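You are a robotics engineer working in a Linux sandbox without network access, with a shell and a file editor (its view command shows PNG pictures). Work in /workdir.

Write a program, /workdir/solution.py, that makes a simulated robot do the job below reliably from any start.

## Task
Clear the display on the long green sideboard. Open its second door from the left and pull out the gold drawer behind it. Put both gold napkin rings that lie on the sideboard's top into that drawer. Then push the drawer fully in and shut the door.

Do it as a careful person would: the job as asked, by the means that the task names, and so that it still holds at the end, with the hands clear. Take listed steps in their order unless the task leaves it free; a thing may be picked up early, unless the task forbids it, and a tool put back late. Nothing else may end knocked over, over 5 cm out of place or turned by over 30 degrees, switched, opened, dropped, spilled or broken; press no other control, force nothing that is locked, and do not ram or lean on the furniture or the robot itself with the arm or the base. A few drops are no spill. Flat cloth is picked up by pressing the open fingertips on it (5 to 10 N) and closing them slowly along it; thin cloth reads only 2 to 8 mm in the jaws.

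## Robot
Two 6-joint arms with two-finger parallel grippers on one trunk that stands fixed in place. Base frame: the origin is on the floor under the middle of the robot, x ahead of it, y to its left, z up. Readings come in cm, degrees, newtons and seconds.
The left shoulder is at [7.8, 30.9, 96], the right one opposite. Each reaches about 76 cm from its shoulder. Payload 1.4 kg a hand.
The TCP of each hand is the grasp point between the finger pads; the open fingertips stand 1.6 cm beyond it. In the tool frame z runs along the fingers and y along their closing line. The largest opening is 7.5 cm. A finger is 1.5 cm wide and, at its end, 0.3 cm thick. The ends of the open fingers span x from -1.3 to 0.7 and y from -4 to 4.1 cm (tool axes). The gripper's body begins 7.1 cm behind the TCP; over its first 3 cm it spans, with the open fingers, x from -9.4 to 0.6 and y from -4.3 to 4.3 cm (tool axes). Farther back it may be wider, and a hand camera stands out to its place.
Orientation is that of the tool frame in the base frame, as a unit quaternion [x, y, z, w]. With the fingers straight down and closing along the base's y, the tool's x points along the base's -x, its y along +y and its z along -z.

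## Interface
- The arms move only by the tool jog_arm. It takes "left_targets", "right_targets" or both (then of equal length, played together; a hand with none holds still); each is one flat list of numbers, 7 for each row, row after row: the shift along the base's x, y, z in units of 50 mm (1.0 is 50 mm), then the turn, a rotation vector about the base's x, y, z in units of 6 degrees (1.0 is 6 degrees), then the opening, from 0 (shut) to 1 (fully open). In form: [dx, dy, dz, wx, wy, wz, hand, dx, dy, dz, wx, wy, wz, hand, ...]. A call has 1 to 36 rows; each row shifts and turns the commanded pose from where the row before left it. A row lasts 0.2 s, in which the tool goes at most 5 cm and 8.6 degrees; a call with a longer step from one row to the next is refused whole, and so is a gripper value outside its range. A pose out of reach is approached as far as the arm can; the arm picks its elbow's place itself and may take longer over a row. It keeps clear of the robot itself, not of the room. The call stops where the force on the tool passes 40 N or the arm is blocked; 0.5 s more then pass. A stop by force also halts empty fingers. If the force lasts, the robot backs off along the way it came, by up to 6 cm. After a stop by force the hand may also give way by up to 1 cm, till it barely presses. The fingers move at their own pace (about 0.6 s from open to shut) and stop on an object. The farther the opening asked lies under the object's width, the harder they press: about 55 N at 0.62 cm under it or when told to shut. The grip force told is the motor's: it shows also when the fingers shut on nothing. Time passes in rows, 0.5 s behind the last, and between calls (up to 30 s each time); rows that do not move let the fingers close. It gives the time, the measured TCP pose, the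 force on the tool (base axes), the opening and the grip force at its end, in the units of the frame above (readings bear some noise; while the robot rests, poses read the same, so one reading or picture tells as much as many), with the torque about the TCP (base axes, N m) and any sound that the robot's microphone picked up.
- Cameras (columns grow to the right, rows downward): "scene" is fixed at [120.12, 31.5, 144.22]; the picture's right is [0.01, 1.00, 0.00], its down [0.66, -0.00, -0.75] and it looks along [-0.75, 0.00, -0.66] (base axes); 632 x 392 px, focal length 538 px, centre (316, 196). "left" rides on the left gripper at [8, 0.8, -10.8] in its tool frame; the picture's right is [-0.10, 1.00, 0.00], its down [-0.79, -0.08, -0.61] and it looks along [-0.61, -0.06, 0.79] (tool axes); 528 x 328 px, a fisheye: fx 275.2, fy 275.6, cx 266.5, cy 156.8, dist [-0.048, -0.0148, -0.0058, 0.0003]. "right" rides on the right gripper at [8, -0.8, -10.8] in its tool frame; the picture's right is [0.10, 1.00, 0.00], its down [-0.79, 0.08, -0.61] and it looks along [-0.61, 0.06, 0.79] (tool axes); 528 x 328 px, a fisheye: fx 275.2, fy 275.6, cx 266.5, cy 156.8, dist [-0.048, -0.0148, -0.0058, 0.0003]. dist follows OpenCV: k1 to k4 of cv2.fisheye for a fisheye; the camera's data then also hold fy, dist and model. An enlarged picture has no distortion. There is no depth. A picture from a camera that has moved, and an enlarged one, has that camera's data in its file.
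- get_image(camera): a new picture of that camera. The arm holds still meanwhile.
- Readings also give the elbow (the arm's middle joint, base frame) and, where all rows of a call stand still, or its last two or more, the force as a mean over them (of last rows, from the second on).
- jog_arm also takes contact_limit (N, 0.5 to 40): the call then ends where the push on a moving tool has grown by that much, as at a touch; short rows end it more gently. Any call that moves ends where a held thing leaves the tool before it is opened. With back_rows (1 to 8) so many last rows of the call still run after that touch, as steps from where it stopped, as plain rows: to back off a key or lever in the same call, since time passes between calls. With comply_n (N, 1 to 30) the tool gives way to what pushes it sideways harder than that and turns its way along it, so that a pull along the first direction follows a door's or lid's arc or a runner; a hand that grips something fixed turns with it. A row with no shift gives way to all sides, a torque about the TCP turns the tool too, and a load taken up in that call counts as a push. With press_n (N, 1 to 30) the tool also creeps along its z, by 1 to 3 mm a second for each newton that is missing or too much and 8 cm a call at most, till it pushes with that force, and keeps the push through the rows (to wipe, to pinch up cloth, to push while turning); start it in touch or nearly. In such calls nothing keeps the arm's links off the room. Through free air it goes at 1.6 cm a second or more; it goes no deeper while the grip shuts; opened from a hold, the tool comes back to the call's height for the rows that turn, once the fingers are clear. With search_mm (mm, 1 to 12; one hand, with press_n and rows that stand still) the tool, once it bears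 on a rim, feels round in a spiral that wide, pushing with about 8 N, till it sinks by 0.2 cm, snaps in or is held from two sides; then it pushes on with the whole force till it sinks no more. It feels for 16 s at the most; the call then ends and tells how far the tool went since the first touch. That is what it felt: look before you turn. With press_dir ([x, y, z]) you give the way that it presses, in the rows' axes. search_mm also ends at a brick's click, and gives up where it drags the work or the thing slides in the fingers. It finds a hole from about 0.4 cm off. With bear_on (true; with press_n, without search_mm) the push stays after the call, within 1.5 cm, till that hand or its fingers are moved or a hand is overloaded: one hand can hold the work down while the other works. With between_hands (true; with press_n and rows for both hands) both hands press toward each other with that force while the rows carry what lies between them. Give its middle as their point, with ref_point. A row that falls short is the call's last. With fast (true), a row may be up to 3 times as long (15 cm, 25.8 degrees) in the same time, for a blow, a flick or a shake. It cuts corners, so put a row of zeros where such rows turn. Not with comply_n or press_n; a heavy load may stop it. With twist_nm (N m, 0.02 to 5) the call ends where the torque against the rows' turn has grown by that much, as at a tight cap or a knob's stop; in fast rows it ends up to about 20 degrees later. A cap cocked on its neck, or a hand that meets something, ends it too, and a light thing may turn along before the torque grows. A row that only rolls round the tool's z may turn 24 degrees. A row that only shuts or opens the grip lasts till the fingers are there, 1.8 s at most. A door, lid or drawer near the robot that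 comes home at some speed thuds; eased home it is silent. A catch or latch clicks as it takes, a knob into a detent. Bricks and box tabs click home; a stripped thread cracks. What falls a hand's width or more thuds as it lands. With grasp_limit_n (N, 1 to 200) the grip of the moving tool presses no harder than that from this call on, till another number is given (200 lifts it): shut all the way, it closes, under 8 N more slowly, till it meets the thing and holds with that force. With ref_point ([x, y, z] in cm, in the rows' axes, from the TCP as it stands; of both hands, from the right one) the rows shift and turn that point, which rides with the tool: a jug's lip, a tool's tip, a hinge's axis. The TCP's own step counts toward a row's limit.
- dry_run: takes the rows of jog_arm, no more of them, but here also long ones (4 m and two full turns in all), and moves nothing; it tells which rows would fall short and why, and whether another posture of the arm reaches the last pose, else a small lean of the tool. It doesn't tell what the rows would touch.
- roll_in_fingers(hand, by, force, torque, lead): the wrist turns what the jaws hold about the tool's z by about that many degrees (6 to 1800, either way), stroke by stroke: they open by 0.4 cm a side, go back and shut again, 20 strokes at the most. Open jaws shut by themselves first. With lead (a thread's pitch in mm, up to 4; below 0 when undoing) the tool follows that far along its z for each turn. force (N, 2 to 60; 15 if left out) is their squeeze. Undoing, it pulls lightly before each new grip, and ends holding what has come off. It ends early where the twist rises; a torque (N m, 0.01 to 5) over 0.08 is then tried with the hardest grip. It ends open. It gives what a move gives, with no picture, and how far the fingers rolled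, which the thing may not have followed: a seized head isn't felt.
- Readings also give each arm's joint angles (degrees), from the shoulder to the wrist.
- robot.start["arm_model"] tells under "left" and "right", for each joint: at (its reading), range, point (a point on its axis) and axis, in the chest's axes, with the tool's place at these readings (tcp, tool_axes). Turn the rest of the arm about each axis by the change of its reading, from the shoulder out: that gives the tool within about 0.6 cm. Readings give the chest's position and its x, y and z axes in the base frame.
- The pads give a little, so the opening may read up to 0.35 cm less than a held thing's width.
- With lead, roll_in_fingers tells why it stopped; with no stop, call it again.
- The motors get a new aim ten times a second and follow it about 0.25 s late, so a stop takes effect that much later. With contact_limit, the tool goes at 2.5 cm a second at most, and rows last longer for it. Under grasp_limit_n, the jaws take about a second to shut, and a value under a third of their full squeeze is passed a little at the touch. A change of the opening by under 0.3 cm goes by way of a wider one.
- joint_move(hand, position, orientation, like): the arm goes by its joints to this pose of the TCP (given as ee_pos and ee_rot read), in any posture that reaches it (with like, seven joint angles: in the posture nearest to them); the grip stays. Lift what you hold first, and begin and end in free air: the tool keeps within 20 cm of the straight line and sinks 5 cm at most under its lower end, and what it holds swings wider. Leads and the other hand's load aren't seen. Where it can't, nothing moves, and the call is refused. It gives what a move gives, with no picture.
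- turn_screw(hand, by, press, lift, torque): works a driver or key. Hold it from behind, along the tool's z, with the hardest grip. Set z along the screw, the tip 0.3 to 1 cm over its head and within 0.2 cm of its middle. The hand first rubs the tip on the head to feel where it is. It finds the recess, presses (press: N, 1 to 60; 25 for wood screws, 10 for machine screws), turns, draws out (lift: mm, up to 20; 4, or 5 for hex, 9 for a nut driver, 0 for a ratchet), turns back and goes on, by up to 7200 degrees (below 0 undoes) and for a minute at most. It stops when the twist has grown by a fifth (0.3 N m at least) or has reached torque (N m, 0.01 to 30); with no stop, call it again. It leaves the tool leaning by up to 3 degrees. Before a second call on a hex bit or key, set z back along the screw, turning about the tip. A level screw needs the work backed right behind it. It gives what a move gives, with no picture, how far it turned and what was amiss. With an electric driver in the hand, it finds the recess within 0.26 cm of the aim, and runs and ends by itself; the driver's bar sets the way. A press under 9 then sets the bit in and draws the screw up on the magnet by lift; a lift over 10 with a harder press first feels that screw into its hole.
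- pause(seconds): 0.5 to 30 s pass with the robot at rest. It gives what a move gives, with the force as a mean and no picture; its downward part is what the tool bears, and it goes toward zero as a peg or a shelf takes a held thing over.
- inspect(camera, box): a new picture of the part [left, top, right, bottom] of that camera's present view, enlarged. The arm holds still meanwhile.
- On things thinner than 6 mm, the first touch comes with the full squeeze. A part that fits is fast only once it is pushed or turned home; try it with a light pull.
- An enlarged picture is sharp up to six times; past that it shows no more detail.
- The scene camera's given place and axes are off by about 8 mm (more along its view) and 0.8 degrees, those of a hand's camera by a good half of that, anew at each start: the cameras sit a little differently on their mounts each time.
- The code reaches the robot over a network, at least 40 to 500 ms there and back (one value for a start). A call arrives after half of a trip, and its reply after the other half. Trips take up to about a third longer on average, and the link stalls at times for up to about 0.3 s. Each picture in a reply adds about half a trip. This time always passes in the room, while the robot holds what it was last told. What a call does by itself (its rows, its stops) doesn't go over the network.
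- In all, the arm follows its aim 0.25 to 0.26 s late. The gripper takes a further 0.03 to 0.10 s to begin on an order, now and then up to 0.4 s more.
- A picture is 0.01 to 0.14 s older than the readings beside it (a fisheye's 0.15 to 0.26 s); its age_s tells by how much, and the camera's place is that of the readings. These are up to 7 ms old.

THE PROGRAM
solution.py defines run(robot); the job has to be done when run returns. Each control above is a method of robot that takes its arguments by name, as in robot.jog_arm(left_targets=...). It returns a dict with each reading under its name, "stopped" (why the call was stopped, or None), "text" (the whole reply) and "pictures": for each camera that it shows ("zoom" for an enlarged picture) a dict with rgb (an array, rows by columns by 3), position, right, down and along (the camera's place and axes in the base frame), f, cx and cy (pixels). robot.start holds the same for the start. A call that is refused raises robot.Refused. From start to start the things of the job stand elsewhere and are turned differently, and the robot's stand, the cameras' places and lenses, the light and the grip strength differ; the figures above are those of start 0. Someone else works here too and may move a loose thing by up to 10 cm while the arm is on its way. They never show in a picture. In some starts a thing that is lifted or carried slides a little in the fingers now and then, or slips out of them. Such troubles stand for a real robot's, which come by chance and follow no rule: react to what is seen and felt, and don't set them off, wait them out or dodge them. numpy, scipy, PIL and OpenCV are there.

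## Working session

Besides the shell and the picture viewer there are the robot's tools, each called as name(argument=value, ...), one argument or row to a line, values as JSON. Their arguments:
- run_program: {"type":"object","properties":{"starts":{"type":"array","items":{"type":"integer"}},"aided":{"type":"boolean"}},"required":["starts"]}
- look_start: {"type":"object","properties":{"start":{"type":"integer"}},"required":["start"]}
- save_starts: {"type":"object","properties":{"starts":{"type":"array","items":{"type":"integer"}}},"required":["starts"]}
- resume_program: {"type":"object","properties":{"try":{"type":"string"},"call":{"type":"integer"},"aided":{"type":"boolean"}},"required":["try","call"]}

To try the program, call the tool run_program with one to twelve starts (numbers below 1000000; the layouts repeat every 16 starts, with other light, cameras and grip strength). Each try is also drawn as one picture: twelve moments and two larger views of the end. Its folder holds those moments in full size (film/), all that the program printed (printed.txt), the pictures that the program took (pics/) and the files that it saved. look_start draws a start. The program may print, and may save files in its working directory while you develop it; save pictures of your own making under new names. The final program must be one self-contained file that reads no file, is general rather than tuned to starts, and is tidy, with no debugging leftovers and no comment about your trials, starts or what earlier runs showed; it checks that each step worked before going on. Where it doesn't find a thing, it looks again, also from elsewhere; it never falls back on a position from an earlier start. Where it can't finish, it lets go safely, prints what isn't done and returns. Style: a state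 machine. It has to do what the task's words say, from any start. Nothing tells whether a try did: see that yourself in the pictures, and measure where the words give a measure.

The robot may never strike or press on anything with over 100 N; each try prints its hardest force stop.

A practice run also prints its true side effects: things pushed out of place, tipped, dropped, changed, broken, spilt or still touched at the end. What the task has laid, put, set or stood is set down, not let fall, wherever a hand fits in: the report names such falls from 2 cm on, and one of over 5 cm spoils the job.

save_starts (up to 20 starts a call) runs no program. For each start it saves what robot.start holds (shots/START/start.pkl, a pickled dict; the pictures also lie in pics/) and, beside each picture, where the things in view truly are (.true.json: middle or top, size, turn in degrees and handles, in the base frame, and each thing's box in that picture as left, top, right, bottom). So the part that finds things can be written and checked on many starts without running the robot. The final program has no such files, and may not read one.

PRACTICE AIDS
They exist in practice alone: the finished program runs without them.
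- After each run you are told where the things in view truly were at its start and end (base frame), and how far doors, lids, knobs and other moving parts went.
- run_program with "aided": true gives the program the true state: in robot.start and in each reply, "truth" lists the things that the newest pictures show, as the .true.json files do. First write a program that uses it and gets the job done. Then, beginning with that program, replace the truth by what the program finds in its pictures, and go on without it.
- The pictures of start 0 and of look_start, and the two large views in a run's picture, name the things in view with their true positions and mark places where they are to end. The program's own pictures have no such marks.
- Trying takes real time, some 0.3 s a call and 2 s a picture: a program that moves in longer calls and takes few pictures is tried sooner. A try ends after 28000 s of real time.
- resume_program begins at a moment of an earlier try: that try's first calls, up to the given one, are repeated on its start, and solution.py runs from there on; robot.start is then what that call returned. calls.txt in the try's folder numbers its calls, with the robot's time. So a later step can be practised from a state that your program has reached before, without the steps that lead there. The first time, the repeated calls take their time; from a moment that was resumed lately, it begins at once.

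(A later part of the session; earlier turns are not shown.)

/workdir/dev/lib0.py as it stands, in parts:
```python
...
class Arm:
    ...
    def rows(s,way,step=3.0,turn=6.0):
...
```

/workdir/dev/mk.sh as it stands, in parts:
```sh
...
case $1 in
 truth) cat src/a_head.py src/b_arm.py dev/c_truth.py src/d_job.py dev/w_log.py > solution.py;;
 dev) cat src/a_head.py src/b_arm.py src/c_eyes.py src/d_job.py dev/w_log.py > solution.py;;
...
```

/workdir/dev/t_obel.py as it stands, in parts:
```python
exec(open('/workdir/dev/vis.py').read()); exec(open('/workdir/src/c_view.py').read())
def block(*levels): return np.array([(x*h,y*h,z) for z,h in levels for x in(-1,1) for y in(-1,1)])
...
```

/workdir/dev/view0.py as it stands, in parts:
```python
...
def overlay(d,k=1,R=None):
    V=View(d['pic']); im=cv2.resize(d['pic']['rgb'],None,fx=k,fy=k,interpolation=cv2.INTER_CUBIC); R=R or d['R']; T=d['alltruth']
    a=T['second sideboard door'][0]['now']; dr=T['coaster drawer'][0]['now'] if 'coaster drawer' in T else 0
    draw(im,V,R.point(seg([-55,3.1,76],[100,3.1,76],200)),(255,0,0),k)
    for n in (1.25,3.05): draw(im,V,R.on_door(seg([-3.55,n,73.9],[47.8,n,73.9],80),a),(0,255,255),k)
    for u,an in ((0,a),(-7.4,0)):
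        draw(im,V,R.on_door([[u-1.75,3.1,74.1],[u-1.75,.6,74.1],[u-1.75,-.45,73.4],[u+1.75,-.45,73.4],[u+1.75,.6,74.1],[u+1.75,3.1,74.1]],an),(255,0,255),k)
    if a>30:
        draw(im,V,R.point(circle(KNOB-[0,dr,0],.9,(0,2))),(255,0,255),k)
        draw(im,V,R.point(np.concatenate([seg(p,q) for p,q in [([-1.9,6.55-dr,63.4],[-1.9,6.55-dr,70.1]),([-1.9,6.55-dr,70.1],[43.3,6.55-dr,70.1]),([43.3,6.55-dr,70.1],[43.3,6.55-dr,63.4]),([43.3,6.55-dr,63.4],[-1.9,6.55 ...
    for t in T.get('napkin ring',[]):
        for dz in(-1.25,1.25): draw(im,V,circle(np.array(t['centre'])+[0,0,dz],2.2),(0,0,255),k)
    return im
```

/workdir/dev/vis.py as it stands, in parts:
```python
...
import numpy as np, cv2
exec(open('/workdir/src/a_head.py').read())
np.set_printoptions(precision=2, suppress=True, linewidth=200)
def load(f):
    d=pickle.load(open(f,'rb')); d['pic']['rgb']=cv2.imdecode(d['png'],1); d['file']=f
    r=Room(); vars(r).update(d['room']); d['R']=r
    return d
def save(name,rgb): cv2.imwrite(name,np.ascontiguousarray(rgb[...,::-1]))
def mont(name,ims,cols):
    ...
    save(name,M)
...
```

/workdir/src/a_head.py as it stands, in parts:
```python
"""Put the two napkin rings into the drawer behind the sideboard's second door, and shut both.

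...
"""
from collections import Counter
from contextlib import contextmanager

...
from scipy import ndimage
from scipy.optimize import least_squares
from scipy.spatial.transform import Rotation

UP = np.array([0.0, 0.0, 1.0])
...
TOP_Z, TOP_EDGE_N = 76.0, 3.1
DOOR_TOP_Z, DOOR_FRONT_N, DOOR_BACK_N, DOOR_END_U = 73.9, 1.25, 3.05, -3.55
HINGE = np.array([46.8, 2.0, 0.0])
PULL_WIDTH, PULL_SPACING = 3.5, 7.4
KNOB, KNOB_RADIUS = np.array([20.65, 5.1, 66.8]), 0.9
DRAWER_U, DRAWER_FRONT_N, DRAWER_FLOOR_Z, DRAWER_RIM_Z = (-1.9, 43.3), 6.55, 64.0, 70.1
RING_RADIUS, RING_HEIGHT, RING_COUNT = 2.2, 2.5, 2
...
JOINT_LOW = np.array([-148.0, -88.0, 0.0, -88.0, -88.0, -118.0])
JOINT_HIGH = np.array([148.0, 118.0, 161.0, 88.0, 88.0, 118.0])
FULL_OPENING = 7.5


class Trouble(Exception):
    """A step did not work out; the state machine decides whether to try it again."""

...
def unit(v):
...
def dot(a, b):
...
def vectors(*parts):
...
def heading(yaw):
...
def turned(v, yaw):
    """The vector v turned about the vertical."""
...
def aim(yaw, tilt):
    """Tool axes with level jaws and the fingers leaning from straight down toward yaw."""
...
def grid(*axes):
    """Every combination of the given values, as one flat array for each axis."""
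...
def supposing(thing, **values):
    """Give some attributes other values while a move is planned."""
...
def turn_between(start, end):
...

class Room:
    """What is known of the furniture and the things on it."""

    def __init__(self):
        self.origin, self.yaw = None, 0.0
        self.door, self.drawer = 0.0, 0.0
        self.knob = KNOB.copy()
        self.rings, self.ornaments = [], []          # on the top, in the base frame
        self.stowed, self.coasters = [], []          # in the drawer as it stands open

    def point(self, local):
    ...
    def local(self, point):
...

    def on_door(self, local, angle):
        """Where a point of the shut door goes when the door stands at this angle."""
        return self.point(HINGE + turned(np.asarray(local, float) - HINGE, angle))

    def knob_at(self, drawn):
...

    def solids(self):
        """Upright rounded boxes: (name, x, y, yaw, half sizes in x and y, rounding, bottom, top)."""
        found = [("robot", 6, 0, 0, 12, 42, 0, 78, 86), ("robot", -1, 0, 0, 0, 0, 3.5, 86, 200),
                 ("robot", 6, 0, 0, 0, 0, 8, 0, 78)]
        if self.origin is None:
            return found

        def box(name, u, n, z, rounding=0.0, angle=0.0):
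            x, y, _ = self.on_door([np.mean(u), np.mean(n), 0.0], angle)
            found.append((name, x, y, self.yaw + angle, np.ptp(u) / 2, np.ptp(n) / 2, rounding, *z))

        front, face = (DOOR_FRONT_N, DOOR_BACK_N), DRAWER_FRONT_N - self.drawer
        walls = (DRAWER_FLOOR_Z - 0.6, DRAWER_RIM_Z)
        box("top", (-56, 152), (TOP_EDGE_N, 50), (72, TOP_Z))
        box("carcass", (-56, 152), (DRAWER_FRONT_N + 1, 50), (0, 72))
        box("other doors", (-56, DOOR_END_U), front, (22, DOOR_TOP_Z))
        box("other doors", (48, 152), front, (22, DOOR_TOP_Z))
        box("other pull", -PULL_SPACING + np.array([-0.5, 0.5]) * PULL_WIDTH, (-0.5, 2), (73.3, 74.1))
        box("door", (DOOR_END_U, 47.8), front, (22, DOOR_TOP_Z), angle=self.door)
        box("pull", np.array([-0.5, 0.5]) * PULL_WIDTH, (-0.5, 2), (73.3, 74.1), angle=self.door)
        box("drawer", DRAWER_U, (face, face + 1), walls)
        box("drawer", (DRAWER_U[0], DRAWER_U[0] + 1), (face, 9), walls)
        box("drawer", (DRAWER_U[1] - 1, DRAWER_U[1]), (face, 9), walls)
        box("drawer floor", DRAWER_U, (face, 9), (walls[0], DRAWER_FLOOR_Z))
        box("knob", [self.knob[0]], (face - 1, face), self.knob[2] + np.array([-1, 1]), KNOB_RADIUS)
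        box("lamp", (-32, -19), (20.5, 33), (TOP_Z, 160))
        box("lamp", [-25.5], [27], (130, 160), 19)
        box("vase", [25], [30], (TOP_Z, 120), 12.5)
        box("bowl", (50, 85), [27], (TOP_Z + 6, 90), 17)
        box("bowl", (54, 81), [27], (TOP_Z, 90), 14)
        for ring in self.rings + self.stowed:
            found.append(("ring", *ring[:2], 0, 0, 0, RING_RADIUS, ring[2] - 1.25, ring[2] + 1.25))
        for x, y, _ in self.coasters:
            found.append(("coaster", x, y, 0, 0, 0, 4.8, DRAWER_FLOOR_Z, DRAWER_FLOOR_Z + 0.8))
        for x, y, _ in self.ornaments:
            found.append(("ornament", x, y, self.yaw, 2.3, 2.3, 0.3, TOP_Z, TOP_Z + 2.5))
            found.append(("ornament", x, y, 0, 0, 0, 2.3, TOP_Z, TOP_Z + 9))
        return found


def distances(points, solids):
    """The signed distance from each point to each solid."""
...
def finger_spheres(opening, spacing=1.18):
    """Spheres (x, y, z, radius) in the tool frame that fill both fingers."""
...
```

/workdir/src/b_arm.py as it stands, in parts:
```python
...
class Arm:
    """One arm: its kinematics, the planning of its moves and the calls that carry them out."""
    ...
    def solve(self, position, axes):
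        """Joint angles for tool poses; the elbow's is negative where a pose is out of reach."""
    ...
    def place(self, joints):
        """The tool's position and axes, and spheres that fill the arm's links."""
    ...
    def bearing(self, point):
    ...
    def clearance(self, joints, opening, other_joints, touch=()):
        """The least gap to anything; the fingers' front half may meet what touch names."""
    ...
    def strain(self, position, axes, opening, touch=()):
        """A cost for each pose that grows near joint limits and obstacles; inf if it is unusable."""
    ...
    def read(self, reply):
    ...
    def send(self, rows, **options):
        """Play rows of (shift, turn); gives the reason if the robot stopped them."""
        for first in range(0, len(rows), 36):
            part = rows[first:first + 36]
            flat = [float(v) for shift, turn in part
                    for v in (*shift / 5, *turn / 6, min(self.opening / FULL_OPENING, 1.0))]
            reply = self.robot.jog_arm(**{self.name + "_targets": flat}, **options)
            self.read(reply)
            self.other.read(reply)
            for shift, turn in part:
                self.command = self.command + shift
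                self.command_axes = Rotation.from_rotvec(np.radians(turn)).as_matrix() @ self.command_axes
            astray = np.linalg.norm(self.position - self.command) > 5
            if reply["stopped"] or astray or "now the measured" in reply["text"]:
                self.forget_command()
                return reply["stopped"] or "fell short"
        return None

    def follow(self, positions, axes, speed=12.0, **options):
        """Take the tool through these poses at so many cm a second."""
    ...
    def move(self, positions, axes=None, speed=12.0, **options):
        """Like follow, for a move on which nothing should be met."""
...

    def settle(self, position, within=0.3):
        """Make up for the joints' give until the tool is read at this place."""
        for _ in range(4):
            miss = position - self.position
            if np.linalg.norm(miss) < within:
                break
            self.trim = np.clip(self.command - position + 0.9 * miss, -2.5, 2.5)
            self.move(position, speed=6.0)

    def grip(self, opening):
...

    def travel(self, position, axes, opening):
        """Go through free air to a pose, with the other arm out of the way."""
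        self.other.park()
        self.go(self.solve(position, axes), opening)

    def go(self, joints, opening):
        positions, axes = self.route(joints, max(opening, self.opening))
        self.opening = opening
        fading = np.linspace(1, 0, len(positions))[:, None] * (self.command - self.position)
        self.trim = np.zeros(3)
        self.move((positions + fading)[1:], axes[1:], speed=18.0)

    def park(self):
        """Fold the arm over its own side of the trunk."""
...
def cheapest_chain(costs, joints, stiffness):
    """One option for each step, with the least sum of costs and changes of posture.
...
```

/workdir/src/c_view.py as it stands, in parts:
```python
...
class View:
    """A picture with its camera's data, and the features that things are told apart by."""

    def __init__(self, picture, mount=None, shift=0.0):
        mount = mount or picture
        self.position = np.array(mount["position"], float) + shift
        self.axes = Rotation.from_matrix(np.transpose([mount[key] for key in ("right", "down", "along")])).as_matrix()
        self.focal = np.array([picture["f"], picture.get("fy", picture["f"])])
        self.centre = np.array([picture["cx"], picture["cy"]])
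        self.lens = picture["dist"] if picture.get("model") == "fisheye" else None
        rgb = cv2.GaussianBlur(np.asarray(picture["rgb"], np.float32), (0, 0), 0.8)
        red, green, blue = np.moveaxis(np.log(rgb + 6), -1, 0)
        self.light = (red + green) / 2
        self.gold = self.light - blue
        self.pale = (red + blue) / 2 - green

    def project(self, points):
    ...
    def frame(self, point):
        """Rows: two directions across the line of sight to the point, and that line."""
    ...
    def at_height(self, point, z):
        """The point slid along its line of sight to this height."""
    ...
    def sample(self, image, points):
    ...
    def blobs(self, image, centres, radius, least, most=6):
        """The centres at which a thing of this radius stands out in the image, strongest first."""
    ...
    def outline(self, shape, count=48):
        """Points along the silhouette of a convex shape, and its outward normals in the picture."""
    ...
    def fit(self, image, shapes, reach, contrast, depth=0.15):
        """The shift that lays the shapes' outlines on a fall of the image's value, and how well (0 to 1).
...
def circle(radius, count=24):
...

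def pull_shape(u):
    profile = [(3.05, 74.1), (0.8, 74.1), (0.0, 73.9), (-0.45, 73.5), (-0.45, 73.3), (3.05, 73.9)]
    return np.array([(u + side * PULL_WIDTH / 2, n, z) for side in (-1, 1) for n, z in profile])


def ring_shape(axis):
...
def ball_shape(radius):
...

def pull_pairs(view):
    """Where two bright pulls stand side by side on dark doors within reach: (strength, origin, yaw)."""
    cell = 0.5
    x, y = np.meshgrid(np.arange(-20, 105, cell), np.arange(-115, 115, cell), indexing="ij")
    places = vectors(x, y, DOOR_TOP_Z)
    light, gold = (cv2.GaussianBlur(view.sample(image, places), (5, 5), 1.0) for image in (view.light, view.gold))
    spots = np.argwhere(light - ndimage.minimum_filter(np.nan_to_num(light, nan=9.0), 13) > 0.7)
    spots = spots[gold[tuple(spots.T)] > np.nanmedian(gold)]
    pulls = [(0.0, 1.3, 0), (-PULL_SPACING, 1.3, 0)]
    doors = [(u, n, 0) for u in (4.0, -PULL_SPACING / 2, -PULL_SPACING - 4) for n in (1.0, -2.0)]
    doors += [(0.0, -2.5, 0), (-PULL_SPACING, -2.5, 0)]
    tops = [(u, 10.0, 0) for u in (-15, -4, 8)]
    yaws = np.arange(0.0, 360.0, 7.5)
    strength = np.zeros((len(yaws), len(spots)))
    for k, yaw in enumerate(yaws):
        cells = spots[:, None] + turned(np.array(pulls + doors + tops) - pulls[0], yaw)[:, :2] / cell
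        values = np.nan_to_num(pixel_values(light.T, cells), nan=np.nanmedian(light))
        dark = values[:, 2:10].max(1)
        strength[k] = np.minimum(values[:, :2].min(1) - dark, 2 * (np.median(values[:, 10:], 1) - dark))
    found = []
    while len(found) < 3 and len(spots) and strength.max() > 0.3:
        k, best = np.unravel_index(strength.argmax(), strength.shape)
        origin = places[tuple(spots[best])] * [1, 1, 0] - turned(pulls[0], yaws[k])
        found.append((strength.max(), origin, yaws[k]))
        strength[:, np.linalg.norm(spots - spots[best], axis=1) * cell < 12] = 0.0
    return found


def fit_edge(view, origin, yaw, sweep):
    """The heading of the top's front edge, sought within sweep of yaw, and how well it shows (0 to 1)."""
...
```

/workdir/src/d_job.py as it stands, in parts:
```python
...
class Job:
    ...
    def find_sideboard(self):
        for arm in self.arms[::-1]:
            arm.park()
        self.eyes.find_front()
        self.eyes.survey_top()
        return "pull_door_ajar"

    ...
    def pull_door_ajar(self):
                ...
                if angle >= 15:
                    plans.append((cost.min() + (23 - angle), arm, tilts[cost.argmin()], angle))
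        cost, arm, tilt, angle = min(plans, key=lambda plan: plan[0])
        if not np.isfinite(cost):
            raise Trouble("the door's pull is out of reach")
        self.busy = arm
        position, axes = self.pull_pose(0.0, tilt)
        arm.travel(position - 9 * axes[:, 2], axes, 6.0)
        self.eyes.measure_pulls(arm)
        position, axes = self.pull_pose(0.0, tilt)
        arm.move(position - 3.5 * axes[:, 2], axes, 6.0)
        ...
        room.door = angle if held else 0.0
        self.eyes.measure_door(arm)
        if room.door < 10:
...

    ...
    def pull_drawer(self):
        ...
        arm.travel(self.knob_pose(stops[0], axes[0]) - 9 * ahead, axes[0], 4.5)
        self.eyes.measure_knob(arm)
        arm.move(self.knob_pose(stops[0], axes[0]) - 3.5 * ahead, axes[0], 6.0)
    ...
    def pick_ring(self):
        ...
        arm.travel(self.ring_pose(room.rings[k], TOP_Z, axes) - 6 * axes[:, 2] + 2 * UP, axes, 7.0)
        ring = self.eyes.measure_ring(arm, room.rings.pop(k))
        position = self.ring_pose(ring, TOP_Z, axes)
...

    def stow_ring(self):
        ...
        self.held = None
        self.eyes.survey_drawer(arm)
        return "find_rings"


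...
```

```bash
cd /workdir && cp -r src src_v1 && python3 - <<'EOF'
s=open('src/a_head.py').read()
s=s.replace("from collections import Counter\n","from collections import Counter, namedtuple\n").replace("from scipy.optimize import least_squares\n","")
s=s.replace("PULL_WIDTH, PULL_SPACING = 3.5, 7.4\n","PULL, PULL_WIDTH, PULL_SPACING = np.array([0.0, 1.3, 74.0]), 3.5, 7.4\n")
s=s.replace("FULL_OPENING = 7.5\n","FULL_OPENING = 7.5\nCAMERA, CLEAR_SIGHT = np.array([8.0, 0.0, -10.8]), np.array([-0.31, 0.0, 0.95])    # tool frame\n\nRing = namedtuple(\"Ring\", \"centre axis\")\n")
s=s.replace('''class Room:
''','''def half_height(axis):
    """How far a ring with this axis reaches below its centre."""
    rise = np.minimum(np.abs(axis[..., 2]), 1.0)
    return RING_HEIGHT / 2 * rise + RING_RADIUS * np.sqrt(1 - rise ** 2)


def gap_between(a, b):
    return np.linalg.norm((a - b)[..., :2], axis=-1)


class Room:
''')
s=s.replace('''        self.rings, self.ornaments = [], []          # on the top, in the base frame
        self.stowed, self.coasters = [], []          # in the drawer as it stands open
''','''        self.rings, self.stowed = [], []             # still to be picked up; set down in the drawer
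        self.ornaments, self.coasters = [], []       # all of them in the base frame
''')
s=s.replace('''    def solids(self):
''','''    def drawer_middle(self):
        return self.point([np.mean(DRAWER_U), (DRAWER_FRONT_N - self.drawer + TOP_EDGE_N) / 2, DRAWER_FLOOR_Z + 1])

    def floor_under(self, point):
        return TOP_Z if point[2] > TOP_Z - 2 and self.local(point)[1] > TOP_EDGE_N - 1 else DRAWER_FLOOR_Z

    def in_sight(self, eye, point):
        """Whether nothing but loose things stands between the eye and the point."""
        line = point[..., None, :] + np.arange(1.5, 22.0, 0.7)[:, None] * unit(eye - point)[..., None, :]
        fixed = [s for s in self.solids() if s[0] not in ("ring", "coaster", "ornament", "knob", "pull")]
        return distances(line, fixed).min((-1, -2)) > 0

    def solids(self):
''')
s=s.replace('''        for ring in self.rings + self.stowed:
            found.append(("ring", *ring[:2], 0, 0, 0, RING_RADIUS, ring[2] - 1.25, ring[2] + 1.25))
''','''        for (x, y, z), axis in self.rings + self.stowed:
            found.append(("ring", x, y, 0, 0, 0, RING_RADIUS, z - half_height(axis), z + half_height(axis)))
''')
open('src/a_head.py','w').write(s)

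s=open('src/b_arm.py').read()
s=s.replace('''    def settle(self, position, within=0.3):
        """Make up for the joints' give until the tool is read at this place."""
        for _ in range(4):''','''    def settle(self, position, within=0.3, tries=3):
        """Make up for the joints' give until the tool is read at this place."""
        for _ in range(tries):''')
s=s.replace('''    def travel(self''','''    def retreat(self):
        """Draw the tool out of a tight place, along the straight way that is freest."""
        if self.clearance(self.joints, self.opening, self.other.joints) > 2.5:
            return
        back, inward = -self.axes[:, 2], -heading(self.bearing(self.position))
        ways = 7.0 * unit(np.array([back, back + UP, UP, 3 * UP + inward, UP + inward]))
        joints = self.solve(self.position + ways[:, None] * np.array([[0.3], [0.6], [1.0]]), self.axes)
        beyond = np.maximum(np.maximum(JOINT_LOW + 3 - joints, joints - JOINT_HIGH + 3), 0).sum((1, 2))
        gaps = np.minimum(self.clearance(joints, self.opening, self.other.joints), 4.0).sum(1)
        self.trim = np.zeros(3)
        self.follow(self.position + ways[(gaps - beyond).argmax()], self.axes, 6.0)

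    def travel(self''')
open('src/b_arm.py','w').write(s)

s=open('src/c_view.py').read()
s=s.replace('''    def __init__(self, picture, mount=None, shift=0.0):
        mount = mount or picture
        self.position = np.array(mount["position"], float) + shift
        self.axes = Rotation.from_matrix(np.transpose([mount[key] for key in ("right", "down", "along")])).as_matrix()
''','''    def __init__(self, picture, shift=0.0):
        self.position = np.array(picture["position"], float) + shift
        self.axes = np.array([picture[key] for key in ("right", "down", "along")], float).T
''')
s=s.replace('''        self.pale = (red + blue) / 2 - green\n''','''        self.pale = (red + blue) / 2 - green + 0.1 * self.light\n''')
s=s.replace('''def pull_pairs(view):
    """Where two bright pulls stand side by side on dark doors within reach: (strength, origin, yaw)."""''','''def obelisk_shape():
    return np.array([(x * half, y * half, z) for z, half in ((0.0, 2.2), (1.0, 2.2), (7.8, 0.8), (9.0, 0.05))
                     for x in (-1, 1) for y in (-1, 1)])


def pull_pairs(view):
    """Where two bright pulls seem to stand side by side on dark doors, as (origin, yaw)."""''')
s=s.replace("found.append((strength.max(), origin, yaws[k]))","found.append((origin, yaws[k]))")
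open('src/c_view.py','w').write(s)
EOF
cat > src/c_eyes.py <<'EOF'


class Eyes:
    """Takes pictures and finds the things of the job in them."""

    def __init__(self, robot, room, arms):
        self.robot, self.room, self.arms = robot, room, arms
        self.scene_origin = None

    # taking pictures

    def view(self, camera):
        """A new picture. The scene camera is put right by where it saw the sideboard's origin."""
        self.robot.pause(seconds=0.5)
        picture = self.robot.get_image(camera=camera)["pictures"][camera]
        known = camera == "scene" and self.scene_origin is not None
        return View(picture, self.room.origin - self.scene_origin if known else 0.0)

    def look_at(self, point, facing=None):
        """Bring a hand's camera over the point, if it can be done looking the way that facing gives."""
        swing, tilt, distance = grid(np.arange(-75, 76, 15), np.arange(0, 51, 10), [24, 29, 35])
        plans = []
        for arm in self.arms:
            yaw = arm.bearing(point) + swing
            axes = aim(yaw, tilt)
            eye = point - distance[:, None] * (axes @ CLEAR_SIGHT)
            position = eye - axes @ CAMERA
            cost = np.where(self.room.in_sight(eye, point), arm.strain(position, axes, FULL_OPENING), np.inf)
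            cost += (tilt / 15) ** 2 + ((distance - 29) / 6) ** 2 + 6 * arm.parked
            cost += np.linalg.norm(arm.solve(position, axes) - arm.joints, axis=1) / 40
            if facing is not None:
                cost += 5 * (1 - np.cos(np.radians(yaw - facing)))
            plans.append((cost.min(), arm, position[cost.argmin()], axes[cost.argmin()]))
        cost, arm, position, axes = min(plans, key=lambda plan: plan[0])
        if not np.isfinite(cost):
            raise Trouble("no camera can be brought to look there")
        arm.travel(position, axes, FULL_OPENING)
        return self.view(arm.name)

    def looks_at(self, points, facing=None):
        for point in points:
            try:
                yield self.look_at(point, facing)
            except Trouble:
                continue

    def viewpoints(self):
        """Pictures of the top and the drawer from ever more places, the handiest first."""
        room = self.room
        for arm in self.arms:
            if not arm.parked:
                yield self.view(arm.name)
        yield self.view("scene")
        for arm in self.arms:
            arm.park()
        yield self.view("scene")
        middle, along = room.drawer_middle(), heading(room.yaw)
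        yield from self.looks_at([middle, *room.point([(u, 13.0, TOP_Z + 1) for u in (12, -10, 32)]),
                                  middle - 15 * along, middle + 15 * along,
                                  *room.point([(u, 26.0, TOP_Z + 1) for u in (0, -15)])], room.yaw + 90)

    # the furniture

    def fit_pull(self, view, origin, yaw, u=0.0):
        """Where the origin would have to be for a pull to lie as it is seen, and how well it shows."""
        shift, score = view.fit(view.light, [origin + turned(pull_shape(u), yaw)], 1.2, 0.5, 0.0)
        middle = turned(PULL + [u, 0, 0], yaw)
        return view.at_height(origin + middle + shift, PULL[2]) - middle, score

    def find_front(self, camera):
        """Find the sideboard by the edge of its top and its leftmost pair of pulls."""
        view, fronts = self.view(camera), []
        for origin, yaw in pull_pairs(view):
            yaw, edge = fit_edge(view, origin, yaw, 12.0)
            (origin, second), (again, first) = (self.fit_pull(view, origin, yaw, u) for u in (0.0, -PULL_SPACING))
            near = min(gap_between(arm.foot, origin) for arm in self.arms) < 85
            if near and edge > 0.35 and min(first, second) > 0.65 and gap_between(origin, again) < 1.5:
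                fronts.append((dot(origin, heading(yaw)), (origin + again) / 2, yaw))
        if fronts:
            _, self.room.origin, self.room.yaw = min(fronts, key=lambda front: front[0])
            self.scene_origin = self.room.origin if camera == "scene" else None
        return bool(fronts)

    def measure_pulls(self, arm):
        """How far the pulls lie, to this hand, from where they were thought to be."""
        room, view = self.room, self.view(arm.name)
        shapes = [room.on_door(pull_shape(0.0), room.door), room.point(pull_shape(-PULL_SPACING))]
        pull = room.on_door(PULL, room.door)
        fits = []
        for seed in view.blobs(view.light, pull + patch(7.0, 0.4) @ view.frame(pull), 1.6, 0.2):
            shift, score = view.fit(view.light, [shape + seed - pull for shape in shapes], 1.0, 0.8, 0.18)
            fits.append((score, shift + seed - pull))
        score, shift = max(fits, key=lambda fit: fit[0], default=(0.0, None))
        if score < 0.6:
            raise Trouble("the door's pull is not seen")
        return shift

    def door_angle(self, view):
        """The door's angle by its pull, against the first door's pull where that shows; None if not seen."""
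        room = self.room
        origin, yaw = room.origin, room.yaw
        first = room.point(PULL - [PULL_SPACING, 0, 0])
        for seed in view.blobs(view.light, first + patch(3.2, 0.4), 1.7, 0.3, most=1):
            seen, score = self.fit_pull(view, origin + seed - first, yaw, -PULL_SPACING)
            seen_yaw, edge = fit_edge(view, seen, yaw, 6.0)
            if score > 0.7 and edge > 0.35:
                origin, yaw = seen + turned([-PULL_SPACING, 0, 0], yaw) + turned([PULL_SPACING, 0, 0], seen_yaw), seen_yaw
        with supposing(room, origin=origin, yaw=yaw):
            def angle_of(point):
                u, n, _ = room.local(point) - HINGE
                return np.degrees(np.arctan2(-n, -u) - np.arctan2(HINGE[1] - PULL[1], HINGE[0]))

            angles, outward = grid(np.arange(-2.0, 103.0, 0.5), np.arange(-3.0, 3.1, 0.5))
            fits = []
            for seed in view.blobs(view.light, room.on_door(PULL + vectors(outward, 0, 0), angles), 1.7, 0.08):
                facing = yaw + angle_of(seed)
                seen, score = self.fit_pull(view, seed - turned(PULL, facing), facing)
                pull = seen + turned(PULL, facing)
                if score > 0.5 and view.sample(view.gold, pull[None])[0] > np.median(view.gold):
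                    fits.append((score, angle_of(pull)))
        return max(fits)[1] if fits else None

    def measure_door(self):
        """The door's angle, looked for first where the door is thought to be."""
        room = self.room
        guesses = [room.door] + sorted([5.0, 25.0, 45.0, 65.0, 85.0], key=lambda angle: abs(angle - room.door))
        for view in self.looks_at(room.on_door(PULL, np.array(guesses))):
            angle = self.door_angle(view)
            if angle is not None:
                return angle
        raise Trouble("the door is not seen")

    def measure_knob(self, arm):
        """Where the drawer's knob is to this hand, in the sideboard's frame."""
        view, knob = self.view(arm.name), self.room.knob_at(self.room.drawer)
        fits = []
        for seed in view.blobs(view.gold, knob + patch(4.0, 0.25) @ view.frame(knob), KNOB_RADIUS, 0.03, most=3):
            shift, score = view.fit(view.gold, [seed + ball_shape(KNOB_RADIUS)], 0.5, 0.2)
            fits.append((score, seed + shift))
        score, knob = max(fits, key=lambda fit: fit[0], default=(0.0, None))
        if score < 0.4:
            raise Trouble("the drawer's knob is not seen")
        return self.room.local(knob)

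    # loose things

    def top_places(self, height):
        room = self.room
        places = room.point(vectors(*grid(np.arange(-35, 50, 0.8), np.arange(TOP_EDGE_N, 40, 0.8)), TOP_Z + height))
        return places[distances(places, [s for s in room.solids() if s[0] in ("lamp", "bowl")]).min(1) > 1]

    def drawer_places(self, height):
        u, n = grid(np.arange(*DRAWER_U, 0.8), np.arange(DRAWER_FRONT_N - self.room.drawer + 1, 14, 0.8))
        return self.room.point(vectors(u, n, DRAWER_FLOOR_Z + height))

    def fit_ring(self, view, seed):
        """The ring at this place, flat or, where a hand's camera shows so, on its side; with its score."""
        close = view.lens is not None
        shift, score = view.fit(view.gold, [seed + ring_shape(UP)], 1.0, 0.3, 0.15 * close)
        best = score, Ring(seed + shift, UP)
        if close and 0.35 < score:
            yaw = 90.0
            for turns in (np.arange(-90, 90, 30), (-10, 0, 10)):
                fits = [(*view.fit(view.gold, [seed + shift + ring_shape(heading(yaw + turn))], 0.6, 0.3), yaw + turn)
                        for turn in turns]
                more, lying, yaw = max(fits, key=lambda fit: fit[1])
            if lying > score + 0.03:
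                best = lying, Ring(seed + shift + more, heading(yaw))
        return best

    def rings_at(self, view, places):
        """The rings among these places, as they lie to the camera."""
        rings, floor = [], places[0, 2] - RING_HEIGHT / 2
        seeds = [seed for seed in view.blobs(view.gold, places, RING_RADIUS, 0.12, most=8)
                 if self.room.in_sight(view.position, seed + UP)]
        for score, ring in sorted((self.fit_ring(view, seed) for seed in seeds[:4]), key=lambda fit: -fit[0]):
            height = floor + half_height(ring.axis)
            if view.lens is None:
                ring = Ring(view.at_height(ring.centre, height), UP)
            if score > 0.55 and abs(ring.centre[2] - height) < 3.5 and all(
                    gap_between(ring.centre, other.centre) > 2.4 for other in rings):
                rings.append(ring)
        return rings

    def survey(self, view):
        """The rings that the view shows on the top and in the drawer; notes the other loose things too."""
        room, fits = self.room, []
        for seed in view.blobs(view.pale, self.top_places(2.5), 2.6, 0.02, most=5):
            shape = seed - 2.5 * UP + turned(obelisk_shape(), room.yaw)
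            shift, score = view.fit(view.pale, [shape], 1.5, 0.06, 0.0)
            if score > 0.65 and room.in_sight(view.position, seed):
                fits.append((score, view.at_height(seed + shift, seed[2])))
        if fits:
            room.ornaments = [max(fits, key=lambda fit: fit[0])[1]]
        on_top = self.rings_at(view, self.top_places(RING_HEIGHT / 2))
        if room.drawer < 10:
            return on_top, []
        for seed in view.blobs(view.pale, self.drawer_places(0.8), 4.0, 0.03, most=3):
            shift, score = view.fit(view.light, [seed + circle(4.6)], 1.5, 0.4, 0.0)
            if score > 0.5 and room.in_sight(view.position, seed):
                seed = view.at_height(seed + shift, seed[2])
                room.coasters = [other for other in room.coasters if gap_between(other, seed) > 7] + [seed]
        return on_top, self.rings_at(view, self.drawer_places(RING_HEIGHT / 2))
EOF
cat >> src/c_view.py <<'EOF'
EOF
python3 - <<'EOF'
s=open('/workdir/src/c_view.py').read()
s=s.replace('''def pull_shape(u):''','''def patch(reach, step):
    side = np.arange(-reach, reach + step / 2, step)
    return vectors(*grid(side, side), 0.0)


def pull_shape(u):''')
open('/workdir/src/c_view.py','w').write(s)
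EOF
cat > dev/t_hand.py <<'EOF'
exec(open('/workdir/dev/vis.py').read()); exec(open('/workdir/src/c_view.py').read()); exec(open('/workdir/src/c_eyes.py').read())
import time
class A: name='x'
for f in sorted(glob.glob('/workdir/runs/007*/v*.pkl')):
    d=load(f); R=d['R']; 
    if d['pic']['rgb'].shape[0]==528 or R.origin is None: continue
    R.rings=[];R.stowed=[]; V=View(d['pic']); E=Eyes(None,R,[]); E.view=lambda c:V; T=d['alltruth']; t=time.time(); out=None
    R.door=T['second sideboard door'][0]['now']; R.drawer=T['coaster drawer'][0]['now'] if 'coaster drawer' in T else 0
    try:
        if d['label']=='measure_pulls': out=turned(E.measure_pulls(A),-R.yaw)
        if d['label']=='measure_knob': out=E.measure_knob(A)-KNOB
        if d['label']=='measure_door' and d['cam']!='scene': out=E.door_angle(V),R.door
        if d['label'] in('measure_ring','survey_top','survey_drawer'):
            R.ornaments=[];R.coasters=[]; a,b=E.survey(V); true=np.array([t['centre'] for t in T['napkin ring']])
            out=[(turned(r.centre-true[gap_between(true,r.centre).argmin()],-R.yaw),r.axis[2]) for r in a+b],[R.local(o)[:2].round() for o in R.ornaments],[R.local(o)[:2].round() for o in R.coasters]
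    except Trouble as e: out=e
    if out is not None: print(f[19:-4],d['cam'][0],str(out).replace('array','').replace('np.float64',''),'%.1fs'%(time.time()-t))
EOF
python3 dev/t_hand.py
```

```text
tart0/v004_survey_top s ([(([ 3.22, -1.34,  0.05]), (1.0)), (([ 3.6 , -1.48,  0.05]), (1.0))], [], []) 0.1s
tart0/v007_measure_pulls l [ 0.07 -0.88  0.85] 0.3s
tart0/v011_measure_pulls l [ 0.01 -0.58  0.52] 0.4s
tart0/v020_measure_door l ((23.5926519064851), 22.1) 0.2s
tart0/v031_measure_door l (None, 82.0) 0.0s
tart0/v035_measure_knob l [-0.41 -1.69 -0.56] 0.1s
tart0/v040_measure_knob l [-0.47 -0.87 -0.48] 0.1s
tart0/v051_survey_top s ([(([ 3.6 , -1.48,  0.05]), (1.0)), (([ 3.21, -1.33,  0.05]), (1.0))], [], [([ 7., -2.]), ([38., -3.])]) 0.2s
tart0/v054_measure_ring l ([(([-0.18,  0.75,  0.16]), (1.0)), (([-0.26,  1.23,  0.38]), (1.0))], [], [([35., -2.])]) 1.3s
tart0/v058_measure_ring l ([(([-0.27,  0.9 ,  0.59]), (1.0)), (([-0.23,  0.54,  0.3 ]), (1.0))], [], [([35., -2.])]) 1.0s
tart0/v071_survey_drawer l ([(([-0.59,  2.04,  0.71]), (1.0)), (([-4.16,  8.52, -0.93]), (0.0))], [], [([37., -2.])]) 0.9s
tart0/v072_survey_top s ([(([ 3.63, -1.51,  0.05]), (1.0)), (([ 2.31, -0.65,  0.05]), (1.0))], [], [([ 7., -2.]), ([38., -3.])]) 0.2s
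tart0/v075_measure_ring l ([(([-0.23,  0.73,  0.48]), (1.0))], [([-16.,  26.])], []) 0.9s
tart0/v079_measure_ring l ([(([-0.32,  0.57,  0.54]), (1.0))], [], []) 0.8s
tart0/v085_survey_drawer l ([(([-0.5 ,  0.8 ,  0.55]), (1.0))], [], [([35., -2.])]) 0.6s
tart0/v086_survey_top s ([(([ 2.33, -0.78,  0.05]), (1.0))], [], [([ 7., -2.]), ([38., -3.])]) 0.2s
tart0/v089_measure_ring l ([(([-0.19,  0.79,  0.24]), (1.0))], [([-17.,  25.])], [([35.,  1.])]) 0.8s
tart0/v093_measure_ring l ([(([-0.23,  0.51,  0.52]), (1.0))], [], []) 0.4s
tart0/v105_survey_drawer l ([], [], [([37., -1.])]) 0.4s
tart0/v106_survey_top s ([(([ 2.37, -0.9 ,  0.05]), (1.0))], [], [([38., -3.])]) 0.2s
tart0/v127_measure_door l (None, 65.8) 0.0s
tart0/v139_measure_door l (None, 0.0) 0.0s
tart3/v004_survey_top s ([(([-0.72,  2.82,  0.05]), (1.0)), (([-0.64,  2.61,  0.05]), (1.0))], [([-1., 31.])], []) 0.1s
tart3/v007_measure_pulls r [-0.35 -1.31  0.49] 0.3s
tart3/v011_measure_pulls r [-0.13 -0.93  0.28] 0.3s
tart3/v020_measure_door r ((22.254619175623787), 22.3) 0.1s
tart3/v031_measure_door r (None, 89.4) 0.1s
tart3/v035_measure_knob r [-0.08 -1.19 -0.7 ] 0.1s
tart3/v040_measure_knob r [-0.17 -0.45 -0.57] 0.1s
tart3/v051_survey_top s ([(([-0.73,  2.83,  0.05]), (1.0)), (([-0.62,  2.6 ,  0.05]), (1.0))], [([-1., 31.])], [([36., -3.])]) 0.2s
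tart3/v055_measure_ring l ([(([-0.24, -0.35, -1.48]), (1.0)), (([ 0.41, -0.14, -2.22]), (1.0))], [], [([32., -7.])]) 1.1s
tart3/v059_measure_ring l ([(([-0.23, -0.27, -1.01]), (1.0)), (([ 0.54,  0.04, -1.85]), (1.0))], [], [([33., -6.])]) 0.8s
tart3/v065_survey_drawer l ([(([-0.33,  1.25, -1.41]), (1.0))], [], [([32., -6.])]) 0.6s
tart3/v066_survey_top s ([(([-0.71,  2.82,  0.05]), (1.0))], [([-0., 31.])], [([36., -3.])]) 0.2s
tart3/v069_measure_ring l ([(([-0.46,  0.2 , -1.36]), (1.0))], [], []) 0.9s
tart3/v073_measure_ring l ([(([ 0.31, -0.17, -1.26]), (1.0))], [], []) 0.7s
tart3/v086_survey_drawer l ([], [], []) 0.5s
tart3/v087_survey_top s ([(([-0.35,  2.49,  0.05]), (1.0))], [([-1., 31.])], [([36., -3.])]) 0.2s
tart3/v089_survey_top s ([(([-0.36,  2.5 ,  0.05]), (1.0))], [([-1., 31.])], [([ 4., -3.])]) 0.2s
tart3/v109_measure_door r ((-0.5180994984810626), -0.0) 0.1s
```

```bash
cd /workdir && cat > dev/t_cal.py <<'EOF'
exec(open('/workdir/dev/vis.py').read()); exec(open('/workdir/src/c_view.py').read()); exec(open('/workdir/src/c_eyes.py').read())
def drawshape(im,V,shape,k,o,col=(255,0,255)):
    p,nn=V.outline(shape,80); q=V.project(p); 
    for x in q: cv2.circle(im,tuple(np.round((x+.5-o)*k-.5).astype(int)),1,col,-1)
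def crop(d,V,shapes,half,k):
    c=V.project(np.concatenate(shapes)).mean(0).round().astype(int); o=c-half
    im=cv2.getRectSubPix(d['pic']['rgb'],(2*half[0]+1,2*half[1]+1),tuple(map(float,c))); im=cv2.resize(im,None,fx=k,fy=k,interpolation=cv2.INTER_CUBIC)
    for s in shapes: drawshape(im,V,s,k,o)
    return im
if __name__=='__main__':
  ims=[]
  for f in sorted(glob.glob('/workdir/runs/007*/v*pulls.pkl')):
    d=load(f); R=d['R']; V=View(d['pic']); S=[]
    for u in (0,-7.4):
        s=R.point(pull_shape(u)); sh,q=V.fit(V.light,[s],1.0,.8,.1); S.append(s+sh); print(turned(sh,-R.yaw),'%.2f'%q,end=' | ')
    print(); ims.append(crop(d,V,S,np.array([100,32]),3))
  for f in sorted(glob.glob('/workdir/runs/007*/v0[34][05]*knob.pkl'))[:4]:
    d=load(f); R=d['R']; V=View(d['pic']); s=R.knob_at(0)+ball_shape(.9); sh,q=V.fit(V.gold,[s],.7,.2); print(q)
    a=crop(d,V,[s+sh],np.array([24,24]),4); d['pic']['rgb']=np.dstack([np.clip(V.gold*220,0,255).astype(np.uint8)]*3); ims.append(np.hstack([a,crop(d,V,[s+sh],np.array([24,24]),4)]))
  mont('/workdir/v/a.png',ims[:4]+[np.hstack([i[:,:294] for i in ims[4:6]]),np.hstack([i[:,98:] for i in ims[6:]])],2)
EOF
python3 dev/t_cal.py
```

```text
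[ 0.13 -0.35  0.48] 0.90 | [-0.18 -0.09  0.55] 0.89 | 
[ 0.05 -0.31  0.35] 0.89 | [-0.39  0.09  0.38] 0.80 | 
[-0.33 -0.83  0.16] 0.91 | [-0.66 -0.65  0.22] 0.87 | 
[-0.12 -0.6   0.07] 0.91 | [-0.71 -0.13  0.06] 0.82 | 
0.8101476
0.85021096
0.87202764
0.8687415
```

View /workdir/v/a.png

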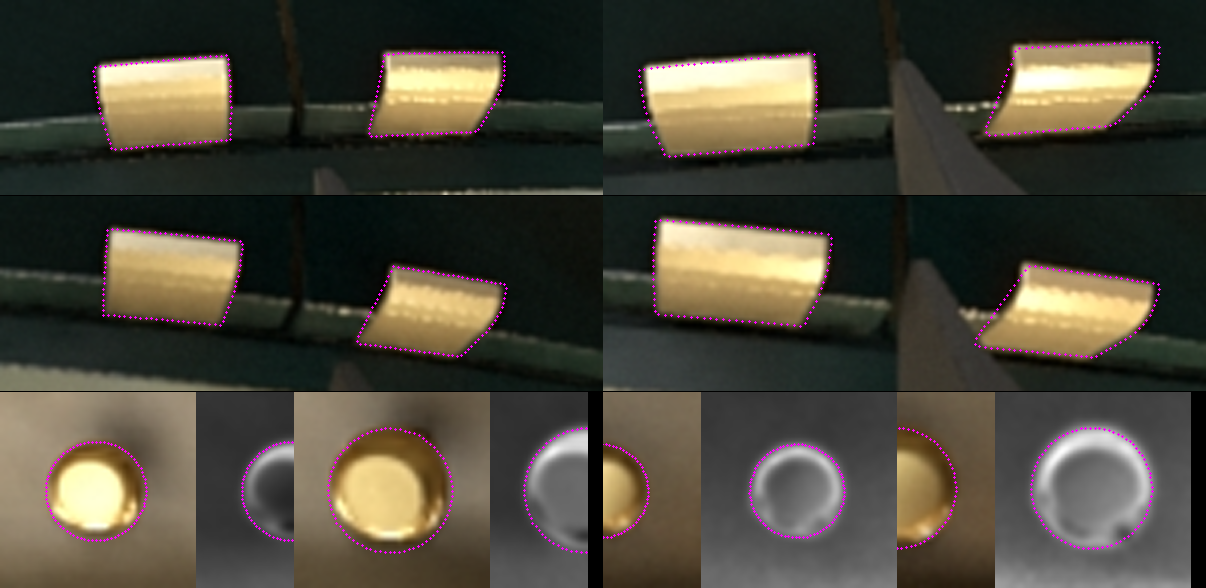

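```bash
cd /workdir && python3 - <<'EOF'
s=open('src/a_head.py').read()
s=s.replace("3.5, 7.4\n","3.5, 7.6\n")
open('src/a_head.py','w').write(s)
s=open('src/c_view.py').read()
s=s.replace('''        rgb = cv2.GaussianBlur(np.asarray(picture["rgb"], np.float32), (0, 0), 0.8)
        red, green, blue = np.moveaxis(np.log(rgb + 6), -1, 0)
''','''        logs = cv2.GaussianBlur(np.log(np.asarray(picture["rgb"], np.float32) + 8), (0, 0), 0.8)
        red, green, blue = np.moveaxis(logs, -1, 0)
''')
open('src/c_view.py','w').write(s)
s=open('src/c_eyes.py').read()
s=s.replace("if score > 0.5 and view.sample(view.gold, pull[None])[0] > np.median(view.gold):","if score > 0.5:")
s=s.replace('''        for seed in view.blobs(view.gold, knob + patch(4.0, 0.25) @ view.frame(knob), KNOB_RADIUS, 0.03, most=3):
''','''        places = knob + patch(4.0, 0.25) @ view.frame(knob)
        for seed in view.blobs(view.gold + 0.5 * view.light, places, KNOB_RADIUS, 0.02, most=4):
''')
open('src/c_eyes.py','w').write(s)
EOF
cat > src/d_job.py <<'EOF'


# ---------------------------------------------------------------- the job

class Job:
    """The state machine. Each state is a method that gives the name of the next state."""

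    # state: (how often it may be entered, the state that follows trouble in it)
    STATES = {
        "find_sideboard": (2, "find_sideboard"),
        "pull_door_ajar": (5, "check_door_open"),
        "swing_door_open": (6, "check_door_open"),
        "check_door_open": (12, "check_door_open"),
        "pull_drawer": (5, "pull_drawer"),
        "find_rings": (20, "find_rings"),
        "pick_ring": (16, "find_rings"),
        "stow_ring": (10, "find_rings"),
        "check_ring": (10, "find_rings"),
        "push_drawer": (4, "check_drawer_in"),
        "check_drawer_in": (5, "push_drawer"),
        "shut_door": (6, "check_door_shut"),
        "check_door_shut": (8, "check_door_shut"),
    }
    STEPS = ["open the door", "pull out the drawer", "put both rings into the drawer",
             "push the drawer in", "shut the door"]

    def __init__(self, robot):
        self.robot, self.room = robot, Room()
        self.arms = [Arm(robot, self.room, name) for name in ("left", "right")]
        self.arms[0].other, self.arms[1].other = self.arms[::-1]
        self.eyes = Eyes(robot, self.room, self.arms)
        self.busy, self.done = self.arms[0], set()
        self.visits = Counter()
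        self.held, self.last_spot = None, None       # the ring in the tool's frame; where it was set down
        self.knob_look = None                        # the arm and the pose that first saw the knob
        self.door_before, self.deeper = None, 0.0

    def run(self):
        state = "find_sideboard"
        while state != "end":
            self.visits[state] += 1
            tries, after_trouble = self.STATES[state]
            if self.visits[state] > tries:
                break
            try:
                state = getattr(self, state)()
            except Trouble as trouble:
                print(f"{state}: {trouble}")
                self.let_go()
                state = after_trouble
        self.let_go()
        for arm in self.arms:
            with suppress(Trouble):
                arm.park()
        missing = [step for step in self.STEPS if step not in self.done]
        print("Not done: " + "; ".join(missing) if missing else "The job is done.")

    def let_go(self):
        """Set down what is held, open the fingers and draw the hands back."""
        arm = self.busy
        with suppress(Trouble):
            if self.held and arm.width > 1.5:
                centre = arm.position + arm.axes @ self.held.centre
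                drop = centre[2] - half_height(arm.axes @ self.held.axis) - self.room.floor_under(centre)
                arm.follow(arm.position - (drop + 0.6) * UP, arm.axes, 2.5, contact_limit=25)
            self.held = None
            if arm.opening < arm.width - 0.5:
                arm.grip(min(arm.width + 2.0, FULL_OPENING))
            for arm in self.arms:
                arm.retreat()

    def find_sideboard(self):
        def found():
            return any(self.eyes.find_front(camera) for camera in ("scene", "left", "right"))

        seen = found()
        for swing in (0, 45, -45, 90):
            if not seen:
                for arm in self.arms:
                    arm.go(arm.home + [swing, 0, 0, 0, 0, 0], FULL_OPENING)
                seen = found()
        if not seen:
            raise Trouble("the sideboard is not seen")
        for arm in self.arms[::-1]:
            arm.park()
        self.room.rings, _ = self.eyes.survey(self.eyes.view("scene"))
        return "pull_door_ajar"

    # the door

    def pull_pose(self, angle, tilt):
        """The tool with its fingers beside the pull and their backs at the door's face."""
        axes = aim(self.room.yaw + 90 + angle, tilt)
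        corner = self.room.on_door([0.0, DOOR_FRONT_N - 0.15, DOOR_TOP_Z - 0.8], angle)
        return corner - axes @ [-1.3, 0.0, 1.6], axes

    def pull_door_ajar(self):
        room, tilts, plans = self.room, np.arange(33.0, 60.0, 4.0), []
        for arm in self.arms:
            position, axes = self.pull_pose(room.door, tilts)
            cost = arm.strain(position - 9 * axes[..., 2], axes, 6.0) + np.abs(tilts - 38) / 5
            for angle in (room.door, 10.0, 15.0, 19.0, 23.0):
                with supposing(room, door=angle):
                    cost = cost + arm.strain(*self.pull_pose(angle, tilts), 4.0, ("door", "pull", "other pull")) / 3
                if angle >= 15:
                    plans.append((cost.min() + (23 - angle), arm, tilts[cost.argmin()], angle))
        cost, arm, tilt, goal = min(plans, key=lambda plan: plan[0])
        if not np.isfinite(cost):
            raise Trouble("the door's pull is out of reach")
        self.busy = arm
        position, axes = self.pull_pose(room.door, tilt)
        ahead = axes[:, 2]
        arm.travel(position - 9 * ahead, axes, 6.0)
        for stand_off, within in ((3.5, 0.5), (1.2, 0.3)):
            shift = self.eyes.measure_pulls(arm)
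            room.shift(shift * [1, 1, 0])
            position = self.pull_pose(room.door, tilt)[0] + shift[2] * UP
            arm.move(position - stand_off * ahead, axes, 5.0)
            arm.settle(position - stand_off * ahead, within)
        arm.follow(position + 0.2 * ahead, axes, 2.5, contact_limit=22)
        if abs(arm.grip(0.0) - PULL_WIDTH) > 0.5:
            raise Trouble("the fingers missed the door's pull")
        for angles in np.array_split(np.linspace(room.door, goal, 21)[1:], [3]):
            positions, turns = self.pull_pose(angles, tilt)
            arm.move(positions + shift[2] * UP, turns, 4.0)
            room.door = angles[-1]
        arm.grip(5.5)
        away = arm.position - 3 * arm.axes[:, 2]
        arm.move([away, away - arm.axes[:, 2] + 5 * UP], speed=6.0)
        return "check_door_open"

    def pushing_poses(self, arm, angle, way):
        """Tool poses, with their costs, in which the shut fingers touch the door at this angle.

        Way is 1 for its inner face, to open it, and -1 for its outer face, to shut it.
        """
        room = self.room
        radius, swing, tilt, dip = grid([24, 30, 36, 41], np.arange(-60, 61, 15),
                                        [5, 15, 25, 35, 45, 53, 60, 66, 71], [3.0, 1.6, 0.5])
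        spot = room.on_door(vectors(HINGE[0] - radius, DOOR_BACK_N if way > 0 else DOOR_FRONT_N, 0.0), angle)
        push = heading(room.yaw + angle - 90 * way)
        axes = aim(arm.bearing(spot) + swing, tilt)
        fingers = finger_spheres(0.0, 0.25)
        offsets = fingers[:, :3] @ np.swapaxes(axes, -1, -2)
        lows, leads = offsets[..., 2] - fingers[:, 3], offsets @ push + fingers[:, 3]
        lows -= (lowest := lows.min(1))[:, None]

        def lead(depth):
            return np.where(lows < depth[:, None], leads, -np.inf).max(1)

        position = spot - lead(dip)[:, None] * push + (DOOR_TOP_Z - dip - lowest)[:, None] * UP
        with supposing(room, door=angle):
            cost = arm.strain(position, axes, 0.0, ("door",))
        cost += 1.5 * (lead(dip + 1) - lead(dip)) + 1.5 * (3 - dip) ** 2 + (41 - radius) / 12 + (swing / 50) ** 2
        return position, axes, cost

    def plan_push(self, arm, angles, way):
        """The best way for this arm to push the door through as many of the angles as it can."""
        steps = [self.pushing_poses(arm, angle, way) for angle in angles]
        position, axes, cost = steps[0]
        cost += arm.strain(position + 5 * UP, axes, 0.0, ("door",))
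        chain, total = cheapest_chain([step[2] for step in steps], [arm.solve(*step[:2]) for step in steps], 0.012)
        return (np.array([step[0][k] for step, k in zip(steps, chain)]),
                np.array([step[1][k] for step, k in zip(steps, chain)]), total)

    def widest_opening(self):
        """The door is opened only as far as a hand can fetch it back from."""
        for angle in np.arange(90.0, 76.0, -1.0):
            if any(np.isfinite(self.pushing_poses(arm, angle + 1.5, -1)[2]).any() for arm in self.arms):
                break
        return angle

    def push_door(self, goal, way):
        """Swing the door toward the goal with the fingertips, which reach down over its top edge."""
        room, plans = self.room, []
        count = max(2, int(abs(goal - room.door) / 4.5) + 1)
        for arm in self.arms:
            for margin in (6.0, 3.0, 1.0, -1.0):
                angles = np.linspace(room.door - way * margin, goal, count + 1)
                positions, axes, cost = self.plan_push(arm, angles, way)
                if len(positions) > 1:
                    reached = angles[len(positions) - 1]
                    plans.append((cost + 12 * abs(goal - reached) - 8 * margin, arm, positions, axes, reached))
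                    break
        if not plans:
            raise Trouble("the door is out of reach")
        _, arm, positions, axes, reached = min(plans, key=lambda plan: plan[0])
        self.busy, self.door_before = arm, room.door
        positions = positions - self.deeper * UP
        arm.travel(positions[0] + 6 * UP, axes[0], 0.0)
        arm.settle(positions[0] + 6 * UP, 0.5)
        arm.follow(positions[0], axes[0], 2.5, contact_limit=25)
        arm.settle(positions[0], 0.7, 1)
        if arm.position[2] > positions[0, 2] + 1.5:
            raise Trouble("the fingers did not get down beside the door")
        push = heading(room.yaw + reached - 90 * way)
        for first in range(1, len(positions) - 1, 4):
            last = min(first + 4, len(positions) - 1)
            arm.move(positions[first:last], axes[first:last], 4.0)
            arm.trim[2] = np.clip(arm.trim[2] + 0.7 * (positions[last - 1] - arm.position)[2], -2, 2)
        if reached > 0:
            arm.move(positions[-1], axes[-1], 2.0)
        else:
            self.press_home(arm, positions[-1], axes[-1], push)
        room.door = reached
        arm.move([arm.position - 2 * push, arm.position - 2.5 * push + 7 * UP], speed=6.0)

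    @staticmethod
    def press_home(arm, position, axes, push):
        """Ease a door or drawer to about this pose and on, until it yields no more."""
        stopped = arm.follow(position, axes, 1.5, contact_limit=25)
        for beyond in (1.0, 1.8, 2.6, 3.4, 4.2):
            before = arm.position
            stopped = arm.follow(position + beyond * push, axes, 1.2, contact_limit=25)
            if dot(arm.position - before, push) < 0.3 and (stopped or dot(arm.command - arm.position, push) > 1.3):
                return
        raise Trouble("no stop was felt")

    def swing_door_open(self):
        self.push_door(self.widest_opening(), 1)
        return "check_door_open"

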